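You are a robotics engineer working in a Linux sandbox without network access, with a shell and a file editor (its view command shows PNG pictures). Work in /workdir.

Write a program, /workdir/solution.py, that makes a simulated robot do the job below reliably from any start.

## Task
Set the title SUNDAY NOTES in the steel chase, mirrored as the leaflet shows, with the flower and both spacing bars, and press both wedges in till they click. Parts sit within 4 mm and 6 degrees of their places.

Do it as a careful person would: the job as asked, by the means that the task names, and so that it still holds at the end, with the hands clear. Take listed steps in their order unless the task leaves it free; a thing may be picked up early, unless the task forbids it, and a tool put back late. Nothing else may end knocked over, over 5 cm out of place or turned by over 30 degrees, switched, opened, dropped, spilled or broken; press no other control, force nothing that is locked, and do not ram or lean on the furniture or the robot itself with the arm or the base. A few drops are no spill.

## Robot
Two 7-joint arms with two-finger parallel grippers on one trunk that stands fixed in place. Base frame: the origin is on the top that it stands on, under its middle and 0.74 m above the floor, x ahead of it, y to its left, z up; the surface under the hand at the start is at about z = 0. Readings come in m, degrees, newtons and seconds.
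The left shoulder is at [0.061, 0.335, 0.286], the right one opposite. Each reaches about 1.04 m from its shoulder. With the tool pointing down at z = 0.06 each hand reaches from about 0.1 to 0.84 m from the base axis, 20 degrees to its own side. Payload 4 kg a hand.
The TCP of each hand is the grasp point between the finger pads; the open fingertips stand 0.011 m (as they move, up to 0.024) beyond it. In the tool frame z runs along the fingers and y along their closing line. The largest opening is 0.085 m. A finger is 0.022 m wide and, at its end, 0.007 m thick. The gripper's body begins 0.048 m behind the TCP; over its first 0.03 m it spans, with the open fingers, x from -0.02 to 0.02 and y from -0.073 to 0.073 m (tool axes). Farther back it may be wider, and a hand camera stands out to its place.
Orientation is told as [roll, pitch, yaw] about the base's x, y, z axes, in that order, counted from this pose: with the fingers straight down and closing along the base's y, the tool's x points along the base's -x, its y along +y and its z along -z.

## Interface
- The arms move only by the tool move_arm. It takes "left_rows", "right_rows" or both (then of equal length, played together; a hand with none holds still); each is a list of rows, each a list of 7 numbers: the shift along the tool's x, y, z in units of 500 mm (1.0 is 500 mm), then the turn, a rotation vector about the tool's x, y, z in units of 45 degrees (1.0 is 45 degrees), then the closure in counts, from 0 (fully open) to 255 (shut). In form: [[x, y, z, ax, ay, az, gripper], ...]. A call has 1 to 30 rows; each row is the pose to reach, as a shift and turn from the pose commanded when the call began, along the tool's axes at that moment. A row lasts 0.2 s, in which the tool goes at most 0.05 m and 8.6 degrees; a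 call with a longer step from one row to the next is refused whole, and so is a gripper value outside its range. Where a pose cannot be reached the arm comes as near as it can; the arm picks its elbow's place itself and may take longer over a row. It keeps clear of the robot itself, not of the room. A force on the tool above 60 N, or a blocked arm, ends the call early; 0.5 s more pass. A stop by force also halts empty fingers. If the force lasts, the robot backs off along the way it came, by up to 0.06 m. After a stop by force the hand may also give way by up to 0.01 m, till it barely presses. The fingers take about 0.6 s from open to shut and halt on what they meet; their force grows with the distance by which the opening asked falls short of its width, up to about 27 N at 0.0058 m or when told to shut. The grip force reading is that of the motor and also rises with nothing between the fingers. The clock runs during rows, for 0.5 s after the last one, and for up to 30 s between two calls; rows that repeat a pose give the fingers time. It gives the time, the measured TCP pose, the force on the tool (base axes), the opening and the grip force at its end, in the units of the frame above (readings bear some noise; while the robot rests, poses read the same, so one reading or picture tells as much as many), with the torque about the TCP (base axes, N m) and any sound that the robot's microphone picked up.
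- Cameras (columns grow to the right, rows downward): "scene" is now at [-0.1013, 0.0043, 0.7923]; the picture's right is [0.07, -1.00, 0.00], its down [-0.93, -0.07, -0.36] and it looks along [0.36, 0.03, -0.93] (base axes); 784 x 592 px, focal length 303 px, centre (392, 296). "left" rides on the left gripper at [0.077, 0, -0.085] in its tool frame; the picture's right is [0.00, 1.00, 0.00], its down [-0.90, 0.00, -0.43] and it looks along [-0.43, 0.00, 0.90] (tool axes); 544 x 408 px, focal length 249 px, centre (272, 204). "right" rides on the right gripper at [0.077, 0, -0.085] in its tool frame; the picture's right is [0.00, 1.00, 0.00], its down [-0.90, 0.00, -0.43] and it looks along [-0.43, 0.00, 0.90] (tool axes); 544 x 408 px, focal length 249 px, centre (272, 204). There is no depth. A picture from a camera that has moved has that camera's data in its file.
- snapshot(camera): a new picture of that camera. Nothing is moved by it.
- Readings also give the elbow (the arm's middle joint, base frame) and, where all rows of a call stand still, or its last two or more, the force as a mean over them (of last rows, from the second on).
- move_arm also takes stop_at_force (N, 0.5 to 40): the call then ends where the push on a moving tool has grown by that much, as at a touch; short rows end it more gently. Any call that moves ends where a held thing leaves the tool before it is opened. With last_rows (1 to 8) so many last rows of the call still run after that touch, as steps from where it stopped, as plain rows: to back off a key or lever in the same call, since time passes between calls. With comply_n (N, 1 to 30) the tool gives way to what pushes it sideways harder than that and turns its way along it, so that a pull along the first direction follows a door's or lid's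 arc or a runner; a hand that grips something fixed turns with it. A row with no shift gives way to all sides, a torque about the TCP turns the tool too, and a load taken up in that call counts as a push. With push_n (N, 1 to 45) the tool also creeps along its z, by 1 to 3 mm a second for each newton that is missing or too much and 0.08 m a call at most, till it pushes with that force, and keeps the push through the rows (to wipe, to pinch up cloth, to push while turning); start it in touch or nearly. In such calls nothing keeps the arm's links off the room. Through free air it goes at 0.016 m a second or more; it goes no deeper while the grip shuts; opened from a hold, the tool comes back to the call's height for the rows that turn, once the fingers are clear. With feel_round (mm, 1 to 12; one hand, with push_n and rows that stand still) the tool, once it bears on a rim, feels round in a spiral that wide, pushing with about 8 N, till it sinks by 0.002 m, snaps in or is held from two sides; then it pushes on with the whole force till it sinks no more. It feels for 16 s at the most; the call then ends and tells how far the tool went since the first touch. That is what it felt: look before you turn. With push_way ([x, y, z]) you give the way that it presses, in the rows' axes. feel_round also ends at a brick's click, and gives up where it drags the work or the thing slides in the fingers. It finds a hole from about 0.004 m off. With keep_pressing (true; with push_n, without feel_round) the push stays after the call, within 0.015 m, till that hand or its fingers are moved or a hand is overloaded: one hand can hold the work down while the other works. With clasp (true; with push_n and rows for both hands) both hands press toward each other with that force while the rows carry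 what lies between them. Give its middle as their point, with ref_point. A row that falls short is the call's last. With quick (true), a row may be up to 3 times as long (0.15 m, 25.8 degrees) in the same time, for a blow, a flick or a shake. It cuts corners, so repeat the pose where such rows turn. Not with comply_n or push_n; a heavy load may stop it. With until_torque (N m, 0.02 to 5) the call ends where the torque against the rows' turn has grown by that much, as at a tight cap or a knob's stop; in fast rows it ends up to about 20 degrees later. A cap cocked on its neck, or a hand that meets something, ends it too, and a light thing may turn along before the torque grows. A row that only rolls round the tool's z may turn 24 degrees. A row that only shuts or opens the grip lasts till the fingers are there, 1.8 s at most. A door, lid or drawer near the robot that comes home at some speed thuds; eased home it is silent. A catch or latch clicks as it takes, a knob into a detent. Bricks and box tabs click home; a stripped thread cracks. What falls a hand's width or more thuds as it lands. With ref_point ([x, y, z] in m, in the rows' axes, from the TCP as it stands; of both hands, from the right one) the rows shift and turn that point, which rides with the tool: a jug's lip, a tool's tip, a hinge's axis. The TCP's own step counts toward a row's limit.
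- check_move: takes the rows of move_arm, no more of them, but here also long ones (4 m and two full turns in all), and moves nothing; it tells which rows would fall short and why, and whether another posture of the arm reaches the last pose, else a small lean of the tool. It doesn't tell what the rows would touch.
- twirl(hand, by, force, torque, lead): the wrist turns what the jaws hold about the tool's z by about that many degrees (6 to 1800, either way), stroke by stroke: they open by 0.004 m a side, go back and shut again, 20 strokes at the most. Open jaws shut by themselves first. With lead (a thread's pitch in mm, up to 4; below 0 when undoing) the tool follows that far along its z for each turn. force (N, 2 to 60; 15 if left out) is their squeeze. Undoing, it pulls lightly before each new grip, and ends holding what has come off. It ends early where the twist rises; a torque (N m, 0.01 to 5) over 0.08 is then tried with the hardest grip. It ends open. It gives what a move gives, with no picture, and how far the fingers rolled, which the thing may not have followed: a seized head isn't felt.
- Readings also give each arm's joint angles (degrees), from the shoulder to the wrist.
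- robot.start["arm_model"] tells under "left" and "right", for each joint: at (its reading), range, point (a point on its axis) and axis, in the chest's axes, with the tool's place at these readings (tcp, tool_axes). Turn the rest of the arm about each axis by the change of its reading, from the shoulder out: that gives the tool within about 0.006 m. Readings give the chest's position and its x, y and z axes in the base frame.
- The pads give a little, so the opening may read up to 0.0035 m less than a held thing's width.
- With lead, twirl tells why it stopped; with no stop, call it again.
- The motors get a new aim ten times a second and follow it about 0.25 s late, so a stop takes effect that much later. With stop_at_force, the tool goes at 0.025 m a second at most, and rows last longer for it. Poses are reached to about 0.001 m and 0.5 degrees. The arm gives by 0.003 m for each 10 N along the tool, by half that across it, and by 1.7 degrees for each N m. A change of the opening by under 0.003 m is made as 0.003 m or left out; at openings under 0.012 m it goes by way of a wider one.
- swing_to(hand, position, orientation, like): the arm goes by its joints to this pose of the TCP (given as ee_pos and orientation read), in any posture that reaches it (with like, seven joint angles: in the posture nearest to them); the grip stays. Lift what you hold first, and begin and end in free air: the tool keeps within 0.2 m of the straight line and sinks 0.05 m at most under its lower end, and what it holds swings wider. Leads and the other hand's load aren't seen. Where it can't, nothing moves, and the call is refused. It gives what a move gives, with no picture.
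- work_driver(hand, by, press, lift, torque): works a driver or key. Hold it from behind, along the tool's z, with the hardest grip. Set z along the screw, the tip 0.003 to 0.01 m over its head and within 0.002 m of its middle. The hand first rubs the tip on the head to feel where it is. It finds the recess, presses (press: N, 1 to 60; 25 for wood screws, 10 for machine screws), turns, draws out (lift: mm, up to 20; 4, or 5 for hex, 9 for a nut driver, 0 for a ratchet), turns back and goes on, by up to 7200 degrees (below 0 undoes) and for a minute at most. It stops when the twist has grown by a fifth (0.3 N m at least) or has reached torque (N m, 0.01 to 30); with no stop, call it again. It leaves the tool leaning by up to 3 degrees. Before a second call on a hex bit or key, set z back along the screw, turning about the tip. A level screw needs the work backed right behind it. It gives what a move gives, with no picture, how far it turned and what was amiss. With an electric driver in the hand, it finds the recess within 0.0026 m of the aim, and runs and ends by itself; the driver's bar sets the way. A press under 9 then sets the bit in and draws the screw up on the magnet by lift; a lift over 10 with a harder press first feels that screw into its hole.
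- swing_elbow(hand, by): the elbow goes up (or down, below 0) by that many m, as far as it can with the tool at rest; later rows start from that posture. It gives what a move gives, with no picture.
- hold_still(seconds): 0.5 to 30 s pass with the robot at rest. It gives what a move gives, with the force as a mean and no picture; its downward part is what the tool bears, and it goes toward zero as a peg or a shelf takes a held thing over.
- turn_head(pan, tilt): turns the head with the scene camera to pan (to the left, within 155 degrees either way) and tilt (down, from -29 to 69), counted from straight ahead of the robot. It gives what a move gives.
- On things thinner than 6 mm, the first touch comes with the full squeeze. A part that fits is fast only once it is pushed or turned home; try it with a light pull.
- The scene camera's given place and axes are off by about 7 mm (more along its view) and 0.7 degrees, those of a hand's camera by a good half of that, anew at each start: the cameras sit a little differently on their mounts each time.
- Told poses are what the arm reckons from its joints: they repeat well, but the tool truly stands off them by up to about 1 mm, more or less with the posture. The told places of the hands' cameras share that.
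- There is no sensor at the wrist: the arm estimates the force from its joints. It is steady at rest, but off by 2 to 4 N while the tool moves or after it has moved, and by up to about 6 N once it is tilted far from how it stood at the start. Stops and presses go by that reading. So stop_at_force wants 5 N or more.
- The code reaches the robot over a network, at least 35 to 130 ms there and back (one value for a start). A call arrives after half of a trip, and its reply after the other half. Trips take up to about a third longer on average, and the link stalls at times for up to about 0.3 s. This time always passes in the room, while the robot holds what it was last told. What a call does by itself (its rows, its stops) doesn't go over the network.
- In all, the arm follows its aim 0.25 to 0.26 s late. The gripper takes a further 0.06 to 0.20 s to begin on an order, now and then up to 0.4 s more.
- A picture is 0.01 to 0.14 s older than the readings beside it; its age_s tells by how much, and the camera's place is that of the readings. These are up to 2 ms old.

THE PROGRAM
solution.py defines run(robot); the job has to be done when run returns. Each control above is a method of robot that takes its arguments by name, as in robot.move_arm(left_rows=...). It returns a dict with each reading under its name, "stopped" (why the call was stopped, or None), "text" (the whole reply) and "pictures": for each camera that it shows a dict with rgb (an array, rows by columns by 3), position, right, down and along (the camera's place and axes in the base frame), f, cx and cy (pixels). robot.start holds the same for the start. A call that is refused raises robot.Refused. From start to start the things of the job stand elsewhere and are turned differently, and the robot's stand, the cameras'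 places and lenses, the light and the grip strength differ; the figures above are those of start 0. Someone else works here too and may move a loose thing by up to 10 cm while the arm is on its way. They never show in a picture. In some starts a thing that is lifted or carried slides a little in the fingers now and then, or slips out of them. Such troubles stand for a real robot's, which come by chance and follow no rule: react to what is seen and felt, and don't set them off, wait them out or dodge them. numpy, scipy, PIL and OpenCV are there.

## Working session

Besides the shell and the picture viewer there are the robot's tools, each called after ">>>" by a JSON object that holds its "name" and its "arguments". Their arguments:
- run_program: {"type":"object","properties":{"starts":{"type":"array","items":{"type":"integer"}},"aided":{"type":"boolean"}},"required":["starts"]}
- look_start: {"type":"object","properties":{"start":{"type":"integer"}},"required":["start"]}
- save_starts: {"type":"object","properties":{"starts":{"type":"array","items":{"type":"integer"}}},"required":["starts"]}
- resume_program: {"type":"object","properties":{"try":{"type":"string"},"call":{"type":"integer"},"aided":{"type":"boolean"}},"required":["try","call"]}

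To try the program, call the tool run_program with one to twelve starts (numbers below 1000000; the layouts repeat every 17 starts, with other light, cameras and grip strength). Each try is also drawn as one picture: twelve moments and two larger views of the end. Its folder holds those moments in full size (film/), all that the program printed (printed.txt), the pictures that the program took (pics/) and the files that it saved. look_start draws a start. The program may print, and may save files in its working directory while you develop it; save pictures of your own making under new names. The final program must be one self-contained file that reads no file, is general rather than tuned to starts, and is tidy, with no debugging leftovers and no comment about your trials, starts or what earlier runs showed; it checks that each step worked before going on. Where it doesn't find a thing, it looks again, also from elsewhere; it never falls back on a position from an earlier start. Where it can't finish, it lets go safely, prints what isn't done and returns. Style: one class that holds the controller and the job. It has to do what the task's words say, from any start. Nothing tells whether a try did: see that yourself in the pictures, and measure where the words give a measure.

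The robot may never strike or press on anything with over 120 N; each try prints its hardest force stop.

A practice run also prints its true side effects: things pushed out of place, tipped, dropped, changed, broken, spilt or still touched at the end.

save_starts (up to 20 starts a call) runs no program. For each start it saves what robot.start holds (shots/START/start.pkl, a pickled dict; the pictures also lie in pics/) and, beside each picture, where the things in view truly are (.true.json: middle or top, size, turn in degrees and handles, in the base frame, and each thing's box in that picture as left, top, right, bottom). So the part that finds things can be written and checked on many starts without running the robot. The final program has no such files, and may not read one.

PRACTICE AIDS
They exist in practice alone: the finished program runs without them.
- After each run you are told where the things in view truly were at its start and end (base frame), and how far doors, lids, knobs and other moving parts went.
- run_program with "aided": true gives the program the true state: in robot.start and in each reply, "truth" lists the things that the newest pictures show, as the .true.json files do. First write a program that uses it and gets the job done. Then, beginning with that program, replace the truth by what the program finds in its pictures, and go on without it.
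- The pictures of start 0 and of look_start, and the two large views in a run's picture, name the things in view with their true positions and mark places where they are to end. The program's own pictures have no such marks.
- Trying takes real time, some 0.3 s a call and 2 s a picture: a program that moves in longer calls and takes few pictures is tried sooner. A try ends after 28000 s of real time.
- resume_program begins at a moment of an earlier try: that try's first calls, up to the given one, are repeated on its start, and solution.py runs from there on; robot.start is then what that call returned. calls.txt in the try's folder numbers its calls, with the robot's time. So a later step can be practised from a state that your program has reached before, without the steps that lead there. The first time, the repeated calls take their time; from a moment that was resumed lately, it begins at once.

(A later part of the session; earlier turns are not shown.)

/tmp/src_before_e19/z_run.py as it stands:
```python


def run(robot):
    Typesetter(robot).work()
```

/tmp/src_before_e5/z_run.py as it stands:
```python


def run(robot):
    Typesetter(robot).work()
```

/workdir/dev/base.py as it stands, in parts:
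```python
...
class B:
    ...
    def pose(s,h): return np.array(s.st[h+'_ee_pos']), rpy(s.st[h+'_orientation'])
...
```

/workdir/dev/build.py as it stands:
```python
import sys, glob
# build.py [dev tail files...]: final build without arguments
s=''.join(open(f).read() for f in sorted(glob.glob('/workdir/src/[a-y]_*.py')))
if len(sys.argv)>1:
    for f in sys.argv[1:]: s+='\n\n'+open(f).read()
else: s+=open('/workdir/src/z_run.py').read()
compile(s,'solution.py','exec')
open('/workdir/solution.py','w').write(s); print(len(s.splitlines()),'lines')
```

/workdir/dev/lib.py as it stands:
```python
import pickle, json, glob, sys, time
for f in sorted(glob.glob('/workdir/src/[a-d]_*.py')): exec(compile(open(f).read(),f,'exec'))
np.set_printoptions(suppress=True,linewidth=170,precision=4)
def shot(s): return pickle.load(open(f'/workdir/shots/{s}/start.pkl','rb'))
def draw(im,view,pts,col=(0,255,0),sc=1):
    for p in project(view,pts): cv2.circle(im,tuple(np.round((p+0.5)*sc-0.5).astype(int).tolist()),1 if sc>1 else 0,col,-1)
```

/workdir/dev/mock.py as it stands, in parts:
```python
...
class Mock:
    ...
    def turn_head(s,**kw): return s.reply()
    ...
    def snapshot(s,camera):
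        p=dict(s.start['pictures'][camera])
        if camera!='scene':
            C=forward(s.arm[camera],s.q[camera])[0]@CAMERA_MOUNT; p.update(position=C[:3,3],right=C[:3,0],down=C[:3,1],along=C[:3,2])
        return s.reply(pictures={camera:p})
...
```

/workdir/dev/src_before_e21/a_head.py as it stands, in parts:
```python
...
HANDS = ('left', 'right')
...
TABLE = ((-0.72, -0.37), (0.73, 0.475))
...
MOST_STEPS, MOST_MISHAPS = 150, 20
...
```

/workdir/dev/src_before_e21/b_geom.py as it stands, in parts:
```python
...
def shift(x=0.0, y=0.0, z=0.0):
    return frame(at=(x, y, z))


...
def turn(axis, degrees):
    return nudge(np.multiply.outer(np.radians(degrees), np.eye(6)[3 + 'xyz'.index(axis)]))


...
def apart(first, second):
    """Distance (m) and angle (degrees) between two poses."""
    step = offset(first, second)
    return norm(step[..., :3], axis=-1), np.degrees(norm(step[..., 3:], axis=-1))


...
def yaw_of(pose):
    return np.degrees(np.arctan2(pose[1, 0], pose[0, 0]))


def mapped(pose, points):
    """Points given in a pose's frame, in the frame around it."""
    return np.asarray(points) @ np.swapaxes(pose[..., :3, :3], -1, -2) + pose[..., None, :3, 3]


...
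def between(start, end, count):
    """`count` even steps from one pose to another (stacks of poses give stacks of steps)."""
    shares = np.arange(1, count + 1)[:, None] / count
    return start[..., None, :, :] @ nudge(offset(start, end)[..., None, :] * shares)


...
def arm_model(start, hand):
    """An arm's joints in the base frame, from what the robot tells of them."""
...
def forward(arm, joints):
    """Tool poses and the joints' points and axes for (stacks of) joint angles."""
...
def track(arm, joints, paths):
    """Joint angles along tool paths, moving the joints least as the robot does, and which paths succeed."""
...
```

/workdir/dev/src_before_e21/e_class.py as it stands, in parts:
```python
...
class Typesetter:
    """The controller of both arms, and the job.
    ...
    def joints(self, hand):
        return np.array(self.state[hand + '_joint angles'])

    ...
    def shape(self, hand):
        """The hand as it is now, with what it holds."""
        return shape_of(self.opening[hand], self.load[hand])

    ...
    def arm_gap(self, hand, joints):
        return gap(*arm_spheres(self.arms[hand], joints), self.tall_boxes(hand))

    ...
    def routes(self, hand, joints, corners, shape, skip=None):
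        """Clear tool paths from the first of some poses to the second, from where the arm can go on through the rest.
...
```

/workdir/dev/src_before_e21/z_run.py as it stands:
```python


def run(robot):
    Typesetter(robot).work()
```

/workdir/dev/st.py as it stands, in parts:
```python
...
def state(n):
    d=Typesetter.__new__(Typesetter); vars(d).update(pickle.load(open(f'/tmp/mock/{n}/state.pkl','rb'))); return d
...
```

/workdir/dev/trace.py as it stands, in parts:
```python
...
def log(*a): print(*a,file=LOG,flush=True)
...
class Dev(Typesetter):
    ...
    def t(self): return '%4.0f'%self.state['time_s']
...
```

View /workdir/runs/042_start92/film.png

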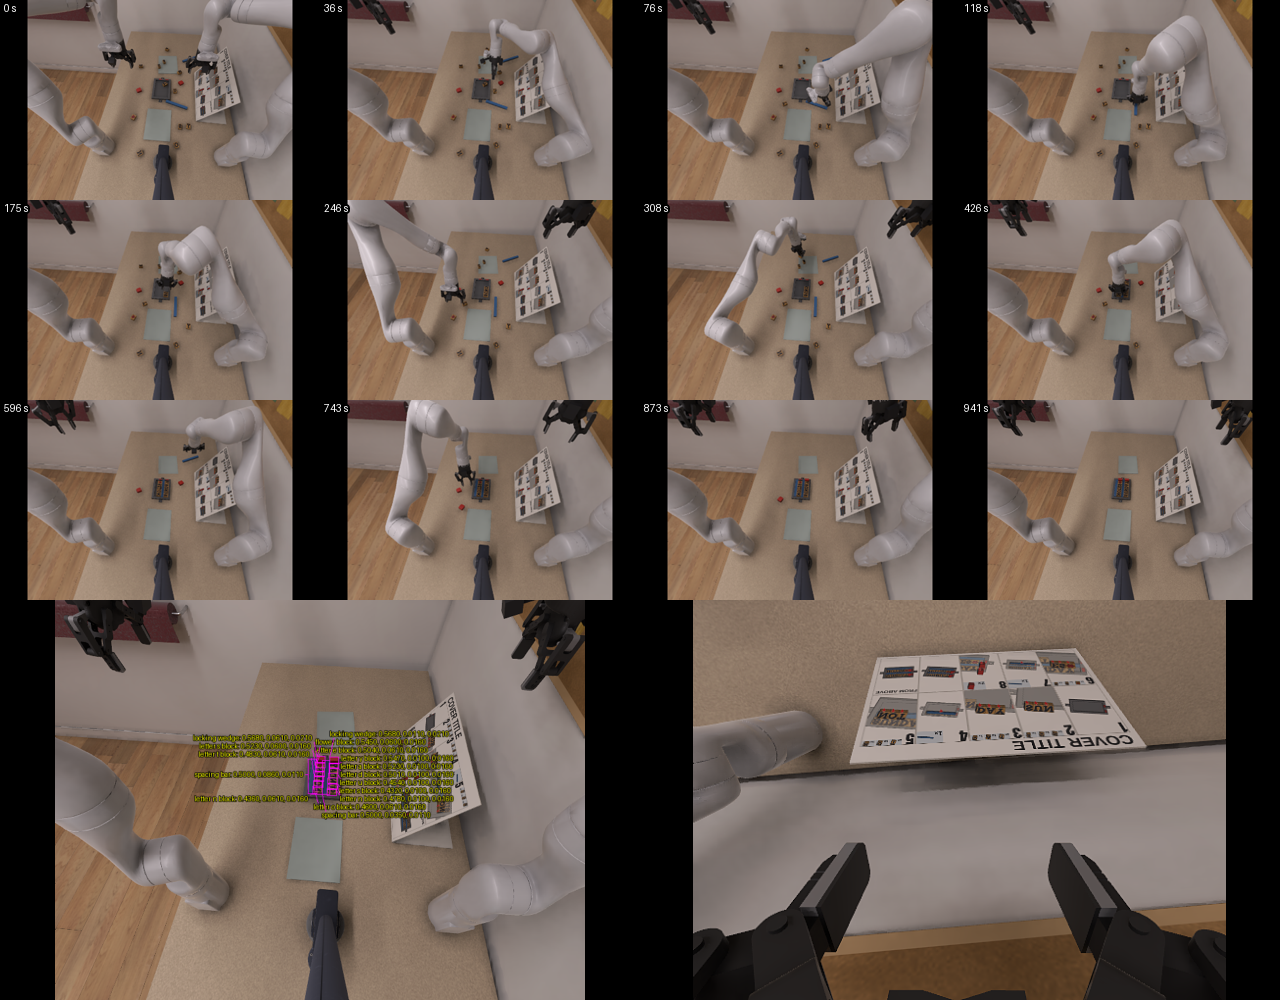

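```bash
cd /workdir; sed -n 35,62p runs/042_start92/calls.txt | cut -c1-260; echo; grep -i -E "leant|was blocked" runs/020_start7/trace.txt runs/024_start22/trace.txt | cut -c1-330 | head -12; cat dev/replay.py
```

```text
35 62.4 s move_arm
36 64.0 s move_arm
37 65.2 s move_arm
38 66.2 s move_arm
39 67.0 s check_move
40 70.4 s move_arm
41 70.5 s snapshot
42 71.9 s check_move
43 74.1 s move_arm
44 74.1 s snapshot
45 74.3 s check_move
46 76.5 s move_arm
47 76.5 s snapshot
48 76.8 s check_move
49 80.6 s move_arm
50 81.4 s move_arm
51 82.2 s check_move
52 86.2 s move_arm
53 86.2 s snapshot
54 87.8 s check_move
55 90.0 s move_arm
56 90.1 s snapshot
57 90.2 s check_move
58 92.4 s move_arm
59 92.5 s snapshot
60 92.7 s check_move
61 95.7 s move_arm
62 95.8 s snapshot

runs/020_start7/trace.txt:     short: [-1.9  0.  -9.6] [ 14.3  62.8 -47.5  61.5  42.3  72.7 122.8] [-0.9 -1.8 16.6] [('the right upper arm leant on something, up to 9 N', ''), ('the right upper arm leant on something, up to 5 N', ''), ('the right upper arm leant on something, up to 7 N', ''), ('the right upper arm leant on somet
runs/020_start7/trace.txt:     short: [-0.3  0.1  8.2] [ 14.3  62.9 -47.6  61.3  42.2  72.9 123. ] [1.9 0.4 3.6] [('the right upper arm leant on something, up to 9 N', ''), ('the right upper arm leant on something, up to 5 N', ''), ('the right upper arm leant on something, up to 7 N', ''), ('the right upper arm leant on somethin
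runs/020_start7/trace.txt:     short: [ 4.8 -0.7 -8.9] [ 49.   47.9  21.3  80.3 -12.5  44.2 -26.9] [-0.3 -0.7 16.3] [('the right upper arm leant on something, up to 9 N', ''), ('the right upper arm leant on something, up to 5 N', ''), ('the right upper arm leant on something, up to 7 N', ''), ('the right upper arm leant on somet
runs/020_start7/trace.txt:     short: [-3.   0.5  8.1] [ 48.8  47.9  21.2  80.1 -12.5  44.7 -26.7] [2.7 1.  4.1] [('the right upper arm leant on something, up to 9 N', ''), ('the right upper arm leant on something, up to 5 N', ''), ('the right upper arm leant on something, up to 7 N', ''), ('the right upper arm leant on somethin
runs/020_start7/trace.txt:     short: [ 5.1  0.4 -8.5] [ 49.7  46.3  19.7  84.4  -8.   38.5 -31.2] [-1.  -2.5 15.5] [('the right upper arm leant on something, up to 9 N', ''), ('the right upper arm leant on something, up to 5 N', ''), ('the right upper arm leant on something, up to 7 N', ''), ('the right upper arm leant on somet
runs/020_start7/trace.txt:     short: [-2.6  0.   8.5] [ 49.7  46.3  19.6  84.2  -8.   38.7 -31.1] [2.8 0.3 3.5] [('the right upper arm leant on something, up to 9 N', ''), ('the right upper arm leant on something, up to 5 N', ''), ('the right upper arm leant on something, up to 7 N', ''), ('the right upper arm leant on somethin
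runs/020_start7/trace.txt:     short: [-5.5  1.  -8.5] [39.9 43.6 -5.5 95.4 50.4 29.3 94.2] [-1.7 -2.7 18. ] [('the right upper arm leant on something, up to 9 N', ''), ('the right upper arm leant on something, up to 5 N', ''), ('the right upper arm leant on something, up to 7 N', ''), ('the right upper arm leant on something, u
runs/020_start7/trace.txt:     short: [ 4.  -0.2  7. ] [39.7 43.6 -5.7 95.3 50.3 29.5 94.4] [ 1.9 -0.1  6. ] [('the right upper arm leant on something, up to 9 N', ''), ('the right upper arm leant on something, up to 5 N', ''), ('the right upper arm leant on something, up to 7 N', ''), ('the right upper arm leant on something, u
runs/020_start7/trace.txt:     short: [-5.9  1.  -7.9] [ 35.6  44.1 -10.4  92.6  45.2  33.  101.9] [-1.8 -1.8 15.7] [('the right upper arm leant on something, up to 9 N', ''), ('the right upper arm leant on something, up to 5 N', ''), ('the right upper arm leant on something, up to 7 N', ''), ('the right upper arm leant on somet
runs/020_start7/trace.txt:     short: [ 4.7 -0.4  7.3] [ 35.4  44.  -10.7  92.6  45.   33.2 102.2] [1.2 0.4 3. ] [('the right upper arm leant on something, up to 9 N', ''), ('the right upper arm leant on something, up to 5 N', ''), ('the right upper arm leant on something, up to 7 N', ''), ('the right upper arm leant on somethin
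runs/024_start22/trace.txt:     short: [ 4.8 -0.7 -2.1] [ 24.4  56.7   4.   63.4  -1.4  53.8 -21.9] [9.9 0.6 1.3] [('right hand out of reach, approached as far as the arm can', 'row 1 (row 1: joint 4 at its end (1 is at the shoulder); short by 0.004 m and 4.0 degrees)'), ('the right upper arm leant on something, up to 12 N', '')
exec(open('/workdir/dev/lib.py').read())
def loadview(run,n):
    run,_,st=str(run).partition(':'); f=glob.glob(f'/workdir/runs/{int(run):03d}_start{st or "*"}/v{n:03d}.pkl')[0]; e=pickle.load(open(f,'rb'))
    v=make_view(e['pic']); v.pose=e['pose']; v.tool=e['tool']; v.cover=e['cover']; v.logs=v.logs-e['colour']; v.e=e; return v
def overlay(v,items=(),chase=None,sc=1):
    im=cv2.resize(v.e['pic']['rgb'][...,::-1].copy(),None,fx=sc,fy=sc,interpolation=cv2.INTER_CUBIC)
    for kind,pose in items:
        for n,p,w in part_edges(kind)(v,pose):
            q=mapped(pose,p); s=visible(v,q); draw(im,v,q[s],(0,255,0),sc); draw(im,v,q[~s],(255,0,255),sc)
    if chase is not None:
        for n,p,w in chase_edges(v,chase): draw(im,v,mapped(chase,p),(0,255,255),sc)
    return im
def crop(v,items,at,half=45,sc=4):
    c=project(v,np.array([at]))[0]; im=overlay(v,items,None,sc); return cv2.getRectSubPix(im,(2*half*sc,2*half*sc),tuple((c*sc).tolist()))
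def tile(ims,cols,out='/workdir/dev/m1.png'):
    H=max(i.shape[0] for i in ims); W=max(i.shape[1] for i in ims); ims=[cv2.copyMakeBorder(i,0,H-i.shape[0],0,W-i.shape[1],0) for i in ims]
    ims+=[ims[0]*0]*(-len(ims)%cols); cv2.imwrite(out,np.vstack([np.hstack(ims[i:i+cols]) for i in range(0,len(ims),cols)]))
if __name__=='__main__' and sys.argv[0].endswith('replay.py'):
    run=sys.argv[1]; ims=[]
    for n in sys.argv[2:]:
        v=loadview(run,int(n)); items=[(p.kind,p.pose) for p in v.e['parts']]
        l=v.e['load'].get(v.e['camera'])
        if l: items.append((l.kind,v.tool@l.pose))
        im=overlay(v,items,v.e['chase']); cv2.putText(im,'v'+n,(3,14),0,0.5,(0,255,255)); ims.append(im)
    tile(ims,min(3,len(ims)))
```

```bash
cd /workdir; ls dev | tr '\n' ' '; cat dev/lib.py; cat runs/042_start92/printed.txt
```

```text
base.py build.py chasefit.pkl collect.py cr.py drops.py e10.py e11.py e12.py e13.py e14.py e15.py e16.py e17.py e18.py e19.py e20.py e7.py e8.py e9.py ed.py fallback.py fitchase.py fitgrip.py glyphimg.pkl glyphs.py glyphs2.py grip.pkl kin0.py kin1.py lib.py logs.py m1.png m2.png m3.png mock.py mock2.py mock3.py mockall.sh mont.py pl.py probe1.py rel.py replay.py resume.py scenes0.png scenes1.png scenes2.png setviews.pkl src_before_e21 st.py story.sh sum.sh t1.py t10.py t11.py t12.py t13.py t14.py t15.py t16.py t17.py t18.py t19.py t2.py t20.py t21.py t22.py t23.py t24.py t25.py t26.py t27.py t28.py t29.py t3.py t30.py t31.py t32.py t33.py t4.py t40.py t41.py t42.py t43.py t44.py t45.py t46.py t47.py t48.py t5.py t6.py t7.py t8.py t9.py top.py trace.py v2.py v3.py view.py wedgeviews.pkl import pickle, json, glob, sys, time
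for f in sorted(glob.glob('/workdir/src/[a-d]_*.py')): exec(compile(open(f).read(),f,'exec'))
np.set_printoptions(suppress=True,linewidth=170,precision=4)
def shot(s): return pickle.load(open(f'/workdir/shots/{s}/start.pkl','rb'))
def draw(im,view,pts,col=(0,255,0),sc=1):
    for p in project(view,pts): cv2.circle(im,tuple(np.round((p+0.5)*sc-0.5).astype(int).tolist()),1 if sc>1 else 0,col,-1)
Trouble: stopped in row 11 (right hand): the arm was blocked; the commanded pose is now the measured one
Trouble: stopped in row 9 (left hand): the held thing left the tool; the commanded pose is now the measured one
Trouble: the wedge is not in the left hand
The title is set, and both wedges have clicked.
truth of 16 worst mm/yaw/tilt [2.6 0.  0. ] clicks 2
seated 16 time  940 pictures 123 cpu 140
```

```bash
cd /workdir; cat > dev/calls.py <<'E'
class Dev2(Dev):
    calls=[]
    def call(self,name,**k):
        before={h:(self.joints(h),self.aim[h].copy()) for h in HANDS}; keys=set(self.state)
        r=super().call(name,**k)
        if name in ('move_arm','swing_to','swing_elbow'):
            h=k.get('hand') or [x for x in HANDS if x+'_rows' in k][0]
            new=[x for x in self.state if x not in keys and ('lean' in x or 'hardest' in x)]
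            self.calls.append(dict(t=self.state['time_s'],name=name,hand=h,k=k,j0=before[h][0],aim=before[h][1],j1=self.joints(h),elbow=self.state[h+'_elbow'],stopped=r,new=new,chase=self.chase,leaflet=self.leaflet,reach=self.out_of_reach))
            if new: log(self.t(),'   !',new)
        if self.state['time_s']>TMAX: self.mishaps=MOST_MISHAPS
        return r
    def work(self):
        try: super().work()
        finally: pickle.dump(dict(calls=self.calls,arms=self.arms),open('calls.pkl','wb'))
DEV=Dev2
TMAX=1e9
E
echo "TMAX=85" > /tmp/tmax.py; python dev/build.py dev/trace.py dev/calls.py /tmp/tmax.py
```

```text
2164 lines
```

>>> {"name": "run_program", "arguments": {"starts": [92], "aided": true}}

```text
start 92: the program ran to its end; ended at 105 s after 67 calls; force stops 0; side effects: none; picture: runs/043_start92/film.png
truly, at the start (base frame, m): letter s block middle [0.215, -0.091, 0.012], turned 85.0 degrees; letter u block middle [0.484, -0.053, 0.012], turned -82.0 degrees; letter n block middle [0.038, 0.13, 0.012], turned 36.0 degrees; letter d block middle [0.712, 0.233, 0.012], turned 7.0 degrees; letter a block middle [0.944, 0.031, 0.012], turned 152.0 degrees; letter y block middle [0.221, -0.143, 0.012], turned -95.0 degrees; spacing bar middle [0.843, -0.178, 0.007], turned -61.0 degrees; letter n block middle [0.668, -0.085, 0.015], turned -148.0 degrees; letter o block middle [0.101, -0.071, 0.012], turned -64.0 degrees; letter t block middle [0.537, 0.022, 0.016], turned 37.0 degrees; letter e block middle [0.719, 0.083, 0.017], turned 111.0 degrees; letter s block middle [0.776, 0.046, 0.017], turned 112.0 degrees; flower block middle [0.252, 0.207, 0.012], turned -111.0 degrees; spacing bar middle [0.374, -0.067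, 0.007], turned 72.0 degrees; locking wedge middle [0.567, -0.097, 0.009], turned -56.0 degrees; locking wedge middle [0.471, 0.21, 0.009], turned 122.0 degrees
truly, at the end (base frame, m): letter s block middle [0.215, -0.091, 0.012], turned 85.0 degrees; letter u block middle [0.484, -0.053, 0.012], turned -82.0 degrees; letter n block middle [0.038, 0.13, 0.012], turned 36.0 degrees; letter d block middle [0.712, 0.233, 0.012], turned 7.0 degrees; letter a block middle [0.944, 0.031, 0.012], turned 152.0 degrees; letter y block middle [0.221, -0.143, 0.012], turned -95.0 degrees; spacing bar middle [0.843, -0.178, 0.007], turned -61.0 degrees; letter n block middle [0.668, -0.085, 0.015], turned -148.0 degrees; letter o block middle [0.101, -0.071, 0.012], turned -64.0 degrees; letter t block middle [0.36, 0.15, 0.012], turned 30.0 degrees; letter e block middle [0.719, 0.083, 0.017], turned 111.0 degrees; letter s block middle [0.776, 0.046, 0.017], turned 112.0 degrees; flower block middle [0.252, 0.207, 0.012], turned -111.0 degrees; spacing bar middle [0.38, -0.074, 0.007], turned 82.0 degrees; locking wedge middle [0.567, -0.097, 0.009], turned -56.0 degrees; locking wedge middle [0.471, 0.21, 0.009], turned 122.0 degrees
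Trouble: stopped in row 5 (right hand): the held thing left the tool; the commanded pose is now the measured one
Not set: S, U, N, D, A, Y, spacing bar, N, O, T, E, S, flower, spacing bar, wedge, wedge
truth of 0 worst mm/yaw/tilt  clicks 0
seated 0 time  105 pictures 15 cpu 27
```

```bash
cd /workdir; cat > /tmp/r1.py <<'E'
def run(robot):
    s=robot.start
    for k,v in s.items():
        if k not in ('pictures','arm_model','truth','text') and 'left' not in k: print(k,v)
    pickle.dump({k:v for k,v in s.items() if k!='pictures'},open('state.pkl','wb'))
    robot.turn_head(pan=-75,tilt=25); robot.snapshot(camera='scene')
E
python dev/build.py dev/trace.py /tmp/r1.py
```

```text
2150 lines
```

>>> {"name": "resume_program", "arguments": {"try": "042_start92", "call": 49, "aided": true}}

```text
start 92: the program ran to its end; ended at 83 s after 2 calls; force stops 0; side effects: none; picture: runs/044_start92/film.png
truly, at the start (base frame, m): letter s block middle [0.215, -0.091, 0.012], turned 85.0 degrees; letter u block middle [0.484, -0.053, 0.012], turned -82.0 degrees; letter n block middle [0.038, 0.13, 0.012], turned 36.0 degrees; letter d block middle [0.712, 0.233, 0.012], turned 7.0 degrees; letter a block middle [0.944, 0.031, 0.012], turned 152.0 degrees; letter y block middle [0.221, -0.143, 0.012], turned -95.0 degrees; spacing bar middle [0.843, -0.178, 0.007], turned -61.0 degrees; letter n block middle [0.668, -0.085, 0.015], turned -148.0 degrees; letter o block middle [0.101, -0.071, 0.012], turned -64.0 degrees; letter t block middle [0.537, 0.022, 0.016], turned 37.0 degrees; letter e block middle [0.719, 0.083, 0.017], turned 111.0 degrees; letter s block middle [0.776, 0.046, 0.017], turned 112.0 degrees; flower block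 middle [0.252, 0.207, 0.012], turned -111.0 degrees; spacing bar middle [0.374, -0.067, 0.007], turned 72.0 degrees; locking wedge middle [0.567, -0.097, 0.009], turned -56.0 degrees; locking wedge middle [0.471, 0.21, 0.009], turned 122.0 degrees
truly, at the end (base frame, m): letter s block middle [0.215, -0.091, 0.012], turned 85.0 degrees; letter u block middle [0.484, -0.053, 0.012], turned -82.0 degrees; letter d block middle [0.712, 0.233, 0.012], turned 7.0 degrees; letter a block middle [0.944, 0.031, 0.012], turned 152.0 degrees; letter y block middle [0.221, -0.143, 0.012], turned -95.0 degrees; spacing bar middle [0.843, -0.178, 0.007], turned -61.0 degrees; letter n block middle [0.668, -0.085, 0.015], turned -148.0 degrees; letter t block middle [0.359, 0.149, 0.012], turned 30.0 degrees; letter e block middle [0.719, 0.083, 0.017], turned 111.0 degrees; letter s block middle [0.776, 0.046, 0.017], turned 112.0 degrees; flower block middle [0.252, 0.207, 0.012], turned -111.0 degrees; spacing bar middle [0.374, -0.067, 0.007], turned 72.0 degrees; locking wedge middle [0.567, -0.097, 0.009], turned -56.0 degrees; locking wedge middle [0.471, 0.21, 0.009], turned 122.0 degrees; leaflet middle [0.472, -0.295, 0.133], turned 179.0 degrees; type board middle [0.225, 0.045, 0.003], turned -180.0 degrees
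stopped stopped in row 11 (right hand): the arm was blocked; the commanded pose is now the measured one
time_s 80.6
right_ee_pos [0.3996, -0.1267, 0.1987]
right_orientation [10.9, 16.8, -57.9]
right_force [1.5, -1.2, 0.2]
right_torque [0.0, 0.27, 0.12]
right_grip_width 0.0853
right_gripper_force 0.1
right_joint angles [-9.0, 18.2, -31.5, 114.1, -13.1, 43.4, 108.9]
right_elbow [0.1861, -0.356, 0.6871]
right joints allow a turn about the tool's z of [310.0, -150.0]
the right upper arm leant on something, up to 62 N 
chest position [0.0001, -0.0, 0.286]
chest axes [[1.0, 0.0, 0.0], [0.0, 1.0, 0.0], [0.0, 0.0, 1.0]]
head pan, tilt [4.7, 58.5]
hardest press of base, trunk or arm so far 62 N
stops so far 1
stopped in row 11 (right hand) the arm was blocked; the commanded pose is now the measured one
```

>>> {"name": "resume_program", "arguments": {"try": "042_start92", "call": 47, "aided": true}}

```text
start 92: the program ran to its end; ended at 79 s after 2 calls; force stops 0; side effects: none; picture: runs/045_start92/film.png
truly, at the start (base frame, m): letter s block middle [0.215, -0.091, 0.012], turned 85.0 degrees; letter u block middle [0.484, -0.053, 0.012], turned -82.0 degrees; letter n block middle [0.038, 0.13, 0.012], turned 36.0 degrees; letter d block middle [0.712, 0.233, 0.012], turned 7.0 degrees; letter a block middle [0.944, 0.031, 0.012], turned 152.0 degrees; letter y block middle [0.221, -0.143, 0.012], turned -95.0 degrees; spacing bar middle [0.843, -0.178, 0.007], turned -61.0 degrees; letter n block middle [0.668, -0.085, 0.015], turned -148.0 degrees; letter o block middle [0.101, -0.071, 0.012], turned -64.0 degrees; letter t block middle [0.537, 0.022, 0.016], turned 37.0 degrees; letter e block middle [0.719, 0.083, 0.017],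 turned 111.0 degrees; letter s block middle [0.776, 0.046, 0.017], turned 112.0 degrees; flower block middle [0.252, 0.207, 0.012], turned -111.0 degrees; spacing bar middle [0.374, -0.067, 0.007], turned 72.0 degrees; locking wedge middle [0.567, -0.097, 0.009], turned -56.0 degrees; locking wedge middle [0.471, 0.21, 0.009], turned 122.0 degrees
truly, at the end (base frame, m): letter s block middle [0.215, -0.091, 0.012], turned 85.0 degrees; letter u block middle [0.484, -0.053, 0.012], turned -82.0 degrees; letter d block middle [0.712, 0.233, 0.012], turned 7.0 degrees; letter a block middle [0.944, 0.031, 0.012], turned 152.0 degrees; spacing bar middle [0.843, -0.178, 0.007], turned -61.0 degrees; letter n block middle [0.668, -0.085, 0.015], turned -148.0 degrees; letter t block middle [0.359, 0.149, 0.012], turned 30.0 degrees; letter e block middle [0.719, 0.083, 0.017], turned 111.0 degrees; letter s block middle [0.776, 0.046, 0.017], turned 112.0 degrees; flower block middle [0.252, 0.207, 0.012], turned -111.0 degrees; spacing bar middle [0.374, -0.067, 0.007], turned 72.0 degrees; locking wedge middle [0.567, -0.097, 0.009], turned -56.0 degrees; locking wedge middle [0.471, 0.21, 0.009], turned 122.0 degrees; leaflet middle [0.472, -0.295, 0.133], turned 179.0 degrees; type board middle [0.225, 0.045, 0.003], turned -180.0 degrees; type board middle [0.764, 0.012, 0.003], turned -175.0 degrees
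stopped None
time_s 76.5
right_ee_pos [0.3713, -0.0978, 0.1052]
right_orientation [10.1, -17.3, -61.3]
right_force [0.8, 0.0, -0.6]
right_torque [-0.05, 0.17, 0.15]
right_grip_width 0.0853
right_gripper_force 0.0
right_joint angles [46.3, 27.4, -7.8, 120.1, 40.6, 37.6, 33.3]
right_elbow [0.1972, -0.194, 0.66]
chest position [0.0001, -0.0, 0.286]
chest axes [[1.0, 0.0, 0.0], [0.0, 1.0, 0.0], [0.0, 0.0, 1.0]]
head pan, tilt [4.7, 58.5]
taken
```

```bash
cd /workdir; ls runs/044_start92/pics; python - <<'E'
exec(open('/workdir/dev/lib.py').read())
e=pickle.load(open('runs/042_start92/v012.pkl','rb')); print(e['chase']); print(mapped(e['chase'],[(0,TABLE[1][1],0)]))
s=pickle.load(open('runs/044_start92/state.pkl','rb')); arm=arm_model(s,'right'); print(forward(arm,np.array(s['right_joint angles']))[1]); print(s['text'][:1500])
E
```

```text
064_scene.json
064_scene.png
[[-1.      0.0027  0.      0.4984]
 [-0.0027 -1.      0.      0.0458]
 [ 0.      0.      1.      0.0003]
 [ 0.      0.      0.      1.    ]]
[[ 0.4997 -0.4292  0.0003]]
[[ 0.0601 -0.33    0.1577]
 [ 0.0592 -0.3353  0.286 ]
 [ 0.1232 -0.3519  0.4859]
 [ 0.1858 -0.3563  0.6867]
 [ 0.3251 -0.2722  0.5562]
 [ 0.397  -0.2323  0.4895]
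 [ 0.3983 -0.1752  0.332 ]]
time_s: 80.6
left_ee_pos: [0.3913, 0.4174, 0.5189]
left_orientation: [-2.3, 1.5, 140.2]
left_force: [0.4, 0.7, -1.5]
left_torque: [-0.2, 0.16, -0.09]
left_grip_width: 0.0853
left_gripper_force: 0.1
left_joint angles: [-10.5, 5.1, 5.3, 61.8, -0.5, 110.3, 55.3]
left_elbow: [0.0971, 0.3421, 0.7049]
right_ee_pos: [0.3996, -0.1267, 0.1987]
right_orientation: [10.9, 16.8, -57.9]
right_force: [1.5, -1.2, 0.2]
right_torque: [0.0, 0.27, 0.12]
right_grip_width: 0.0853
right_gripper_force: 0.1
right_joint angles: [-9.0, 18.2, -31.5, 114.1, -13.1, 43.4, 108.9]
right_elbow: [0.1861, -0.356, 0.6871]
right joints allow a turn about the tool's z of: [310.0, -150.0]
the right upper arm leant on something, up to 62 N
chest position: [0.0001, -0.0, 0.286]
chest axes: [[1.0, 0.0, 0.0], [0.0, 1.0, 0.0], [0.0, 0.0, 1.0]]
head pan, tilt: [4.7, 58.5]
hardest press of base, trunk or arm so far: 62 N
stops so far: 1
stopped in row 11 (right hand): the arm was blocked; the commanded pose is now the measured one
```

View /workdir/runs/044_start92/film.png

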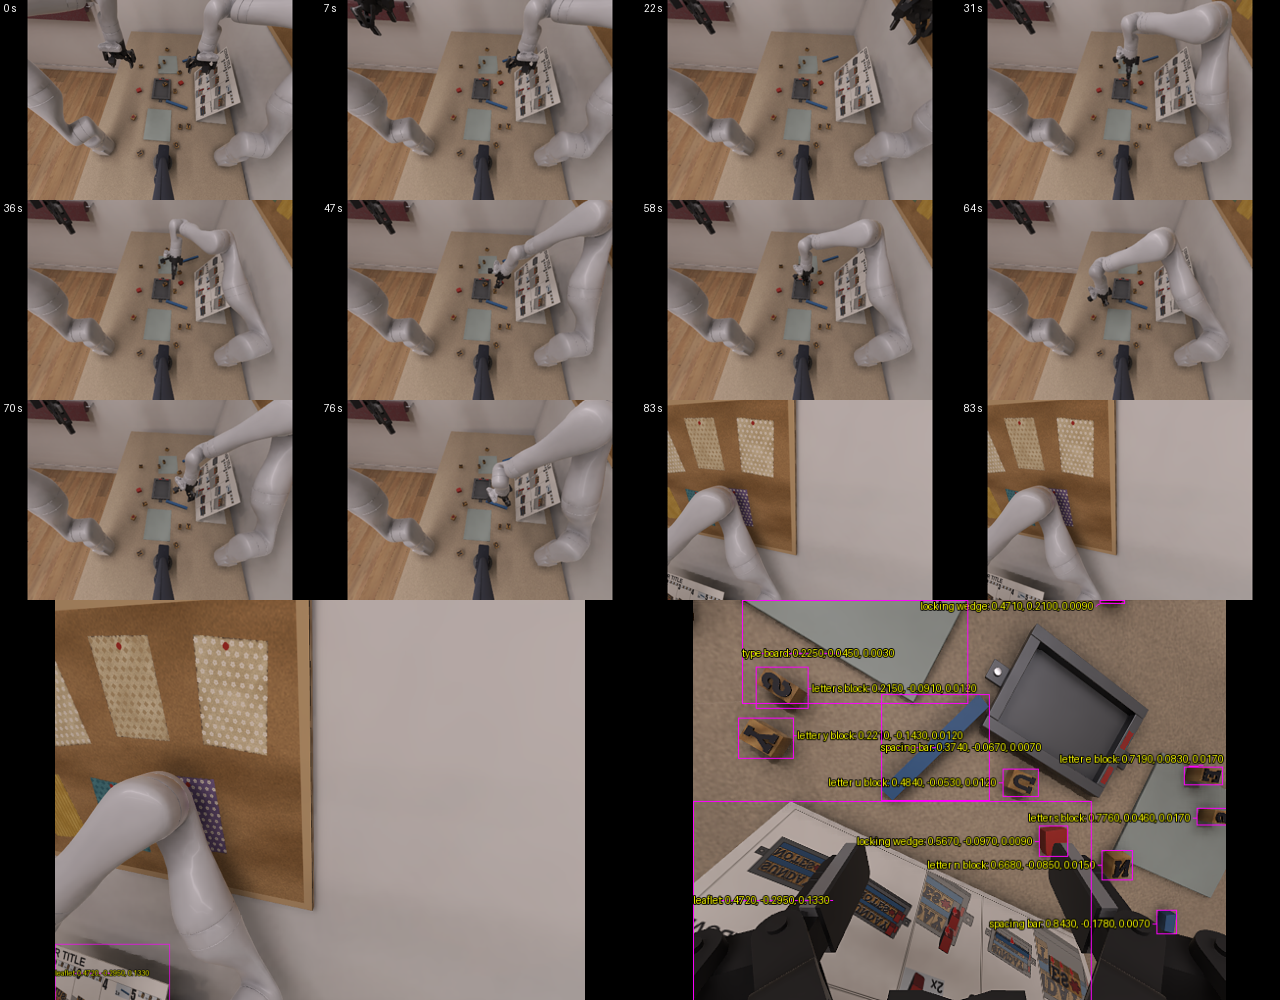

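```bash
cd /workdir; cat > dev/t49.py <<'E'
exec(open('/workdir/dev/lib.py').read())
exec(''.join(open(f).read() for f in sorted(glob.glob('/workdir/src/[e-y]_*.py'))))
s=pickle.load(open('runs/045_start92/state.pkl','rb')); s2=pickle.load(open('runs/044_start92/state.pkl','rb'))
e=pickle.load(open('runs/042_start92/v012.pkl','rb')); e0=pickle.load(open('runs/042_start92/v010.pkl','rb'))
T=Typesetter(Record(start=s)); T.chase=e['chase']; T.leaflet=e['leaflet']; T.parts=e['parts']
part=min([p for p in T.parts if p.kind=='bar'],key=lambda p:norm(p.pose[:3,3]-(0.374,-0.067,0)))
pivot=shift(*part.pose[:3,3]); start=inv(pivot)@e0['tool']; az=turn('z',yaw_of(start)+240)
T2=Typesetter(Record(start=s2)); hit=T2.tool('right'); arm=T.arms['right']
for tool in pivot@az@turn('x',[20,12])@inv(az)@start:
    for corners,j in islice(T.routes('right',T.joints('right'),[T.aim['right'],tool],T.shape('right')),2):
        for n in (4,20):
            tools=between(corners[:-1],corners[1:],n).reshape(-1,4,4); c,f=track(arm,T.joints('right'),tools[None]); c=c[0]
            d=apart(hit,tools); k=(d[0]*100+d[1]).argmin(); el=forward(arm,c)[1][:,3]
            print(n,'nearest',d[0][k],d[1][k],c[k],el[k],'min y',el[:,1].min(),'gap',T.arm_gap('right',c).min(),'maxq4',c[:,3].max(),'minq6',c[:,5].min(),'end',c[-1])
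E
python dev/t49.py
```

```text
4 nearest 0.022020534800841242 0.7343220612358471 [ -0.4435  17.9604 -17.674  116.2037 -20.4604  42.7758 118.5443] [ 0.188  -0.3366  0.6868] min y -0.34007755420965596 gap 0.007690166207169516 maxq4 123.35807571520654 minq6 21.827885073500227 end [ -1.1075  32.6361 -19.9811 123.3581 -23.5925  21.8279 126.3231]
20 nearest 0.014250026631867089 0.7343220612358463 [ -0.2076  16.3927 -17.1707 114.8648 -20.281   45.5814 117.7869] [ 0.177  -0.336   0.6902] min y -0.3398657825289022 gap 0.007902108581088377 maxq4 123.36008059277302 minq6 21.8444949735176 end [ -1.0546  32.6234 -19.9079 123.3601 -23.6964  21.8445 126.424 ]
4 nearest 0.020690583640682183 0.734322061235847 [  0.9229  13.8613 -17.83   113.3379 -19.7074  48.8014 114.4902] [ 0.1591 -0.334   0.695 ] min y -0.339931505875484 gap 0.007836332270819216 maxq4 123.35945841055268 minq6 21.839333037975532 end [ -1.071   32.6273 -19.9306 123.3595 -23.6642  21.8393 126.3927]
20 nearest 0.014250026631867089 0.7343220612358463 [ -0.1568  16.3864 -17.1068 114.8665 -20.3074  45.5885 117.8134] [ 0.177  -0.3359  0.6902] min y -0.33974709932310654 gap 0.008020887401824009 maxq4 123.361204975239 minq6 21.853831606114838 end [ -1.0249  32.6163 -19.8669 123.3612 -23.7545  21.8538 126.4804]
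4 nearest 0.015571141834014354 8.032829453731239 [  7.6502  15.5699 -17.2372 109.2485  -8.0991  51.1941 100.8031] [ 0.171  -0.3208  0.6918] min y -0.3207797514419184 gap 0.027299313383139692 maxq4 119.59942895184237 minq6 26.636279970397016 end [  9.5736  30.1176 -16.1262 119.5994  -6.532   26.6363 102.516 ]
20 nearest 0.004581440690676445 8.032829453731239 [  8.0493  16.6726 -16.8827 110.6113  -8.1102  48.7548 101.1231] [ 0.1787 -0.3189  0.6896] min y -0.3203017883478655 gap 0.02777788743090899 maxq4 119.78003679881061 minq6 26.651343532772472 end [  9.7528  30.0843 -15.8802 119.6063  -6.8201  26.6513 102.7956]
4 nearest 0.015393042546595178 8.032829453731239 [  8.3236  15.3675 -17.3575 109.5369  -8.0714  50.9557 100.0046] [ 0.1694 -0.3197  0.6922] min y -0.3206893898821318 gap 0.02738979056864517 maxq4 119.60061125856087 minq6 26.63882449493427 end [  9.6043  30.1119 -16.084  119.6006  -6.5816  26.6388 102.5641]
20 nearest 0.004581440690676445 8.032829453731239 [  8.0849  16.6681 -16.8374 110.6125  -8.1291  48.7569 101.1421] [ 0.1786 -0.3188  0.6896] min y -0.3202336129384227 gap 0.027846149856054894 maxq4 119.78003679881061 minq6 26.653311916287574 end [  9.7757  30.0801 -15.8488 119.6072  -6.8569  26.6533 102.8313]
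```

```bash
cd /workdir; python dev/build.py dev/trace.py dev/calls.py
```

```text
2161 lines
```

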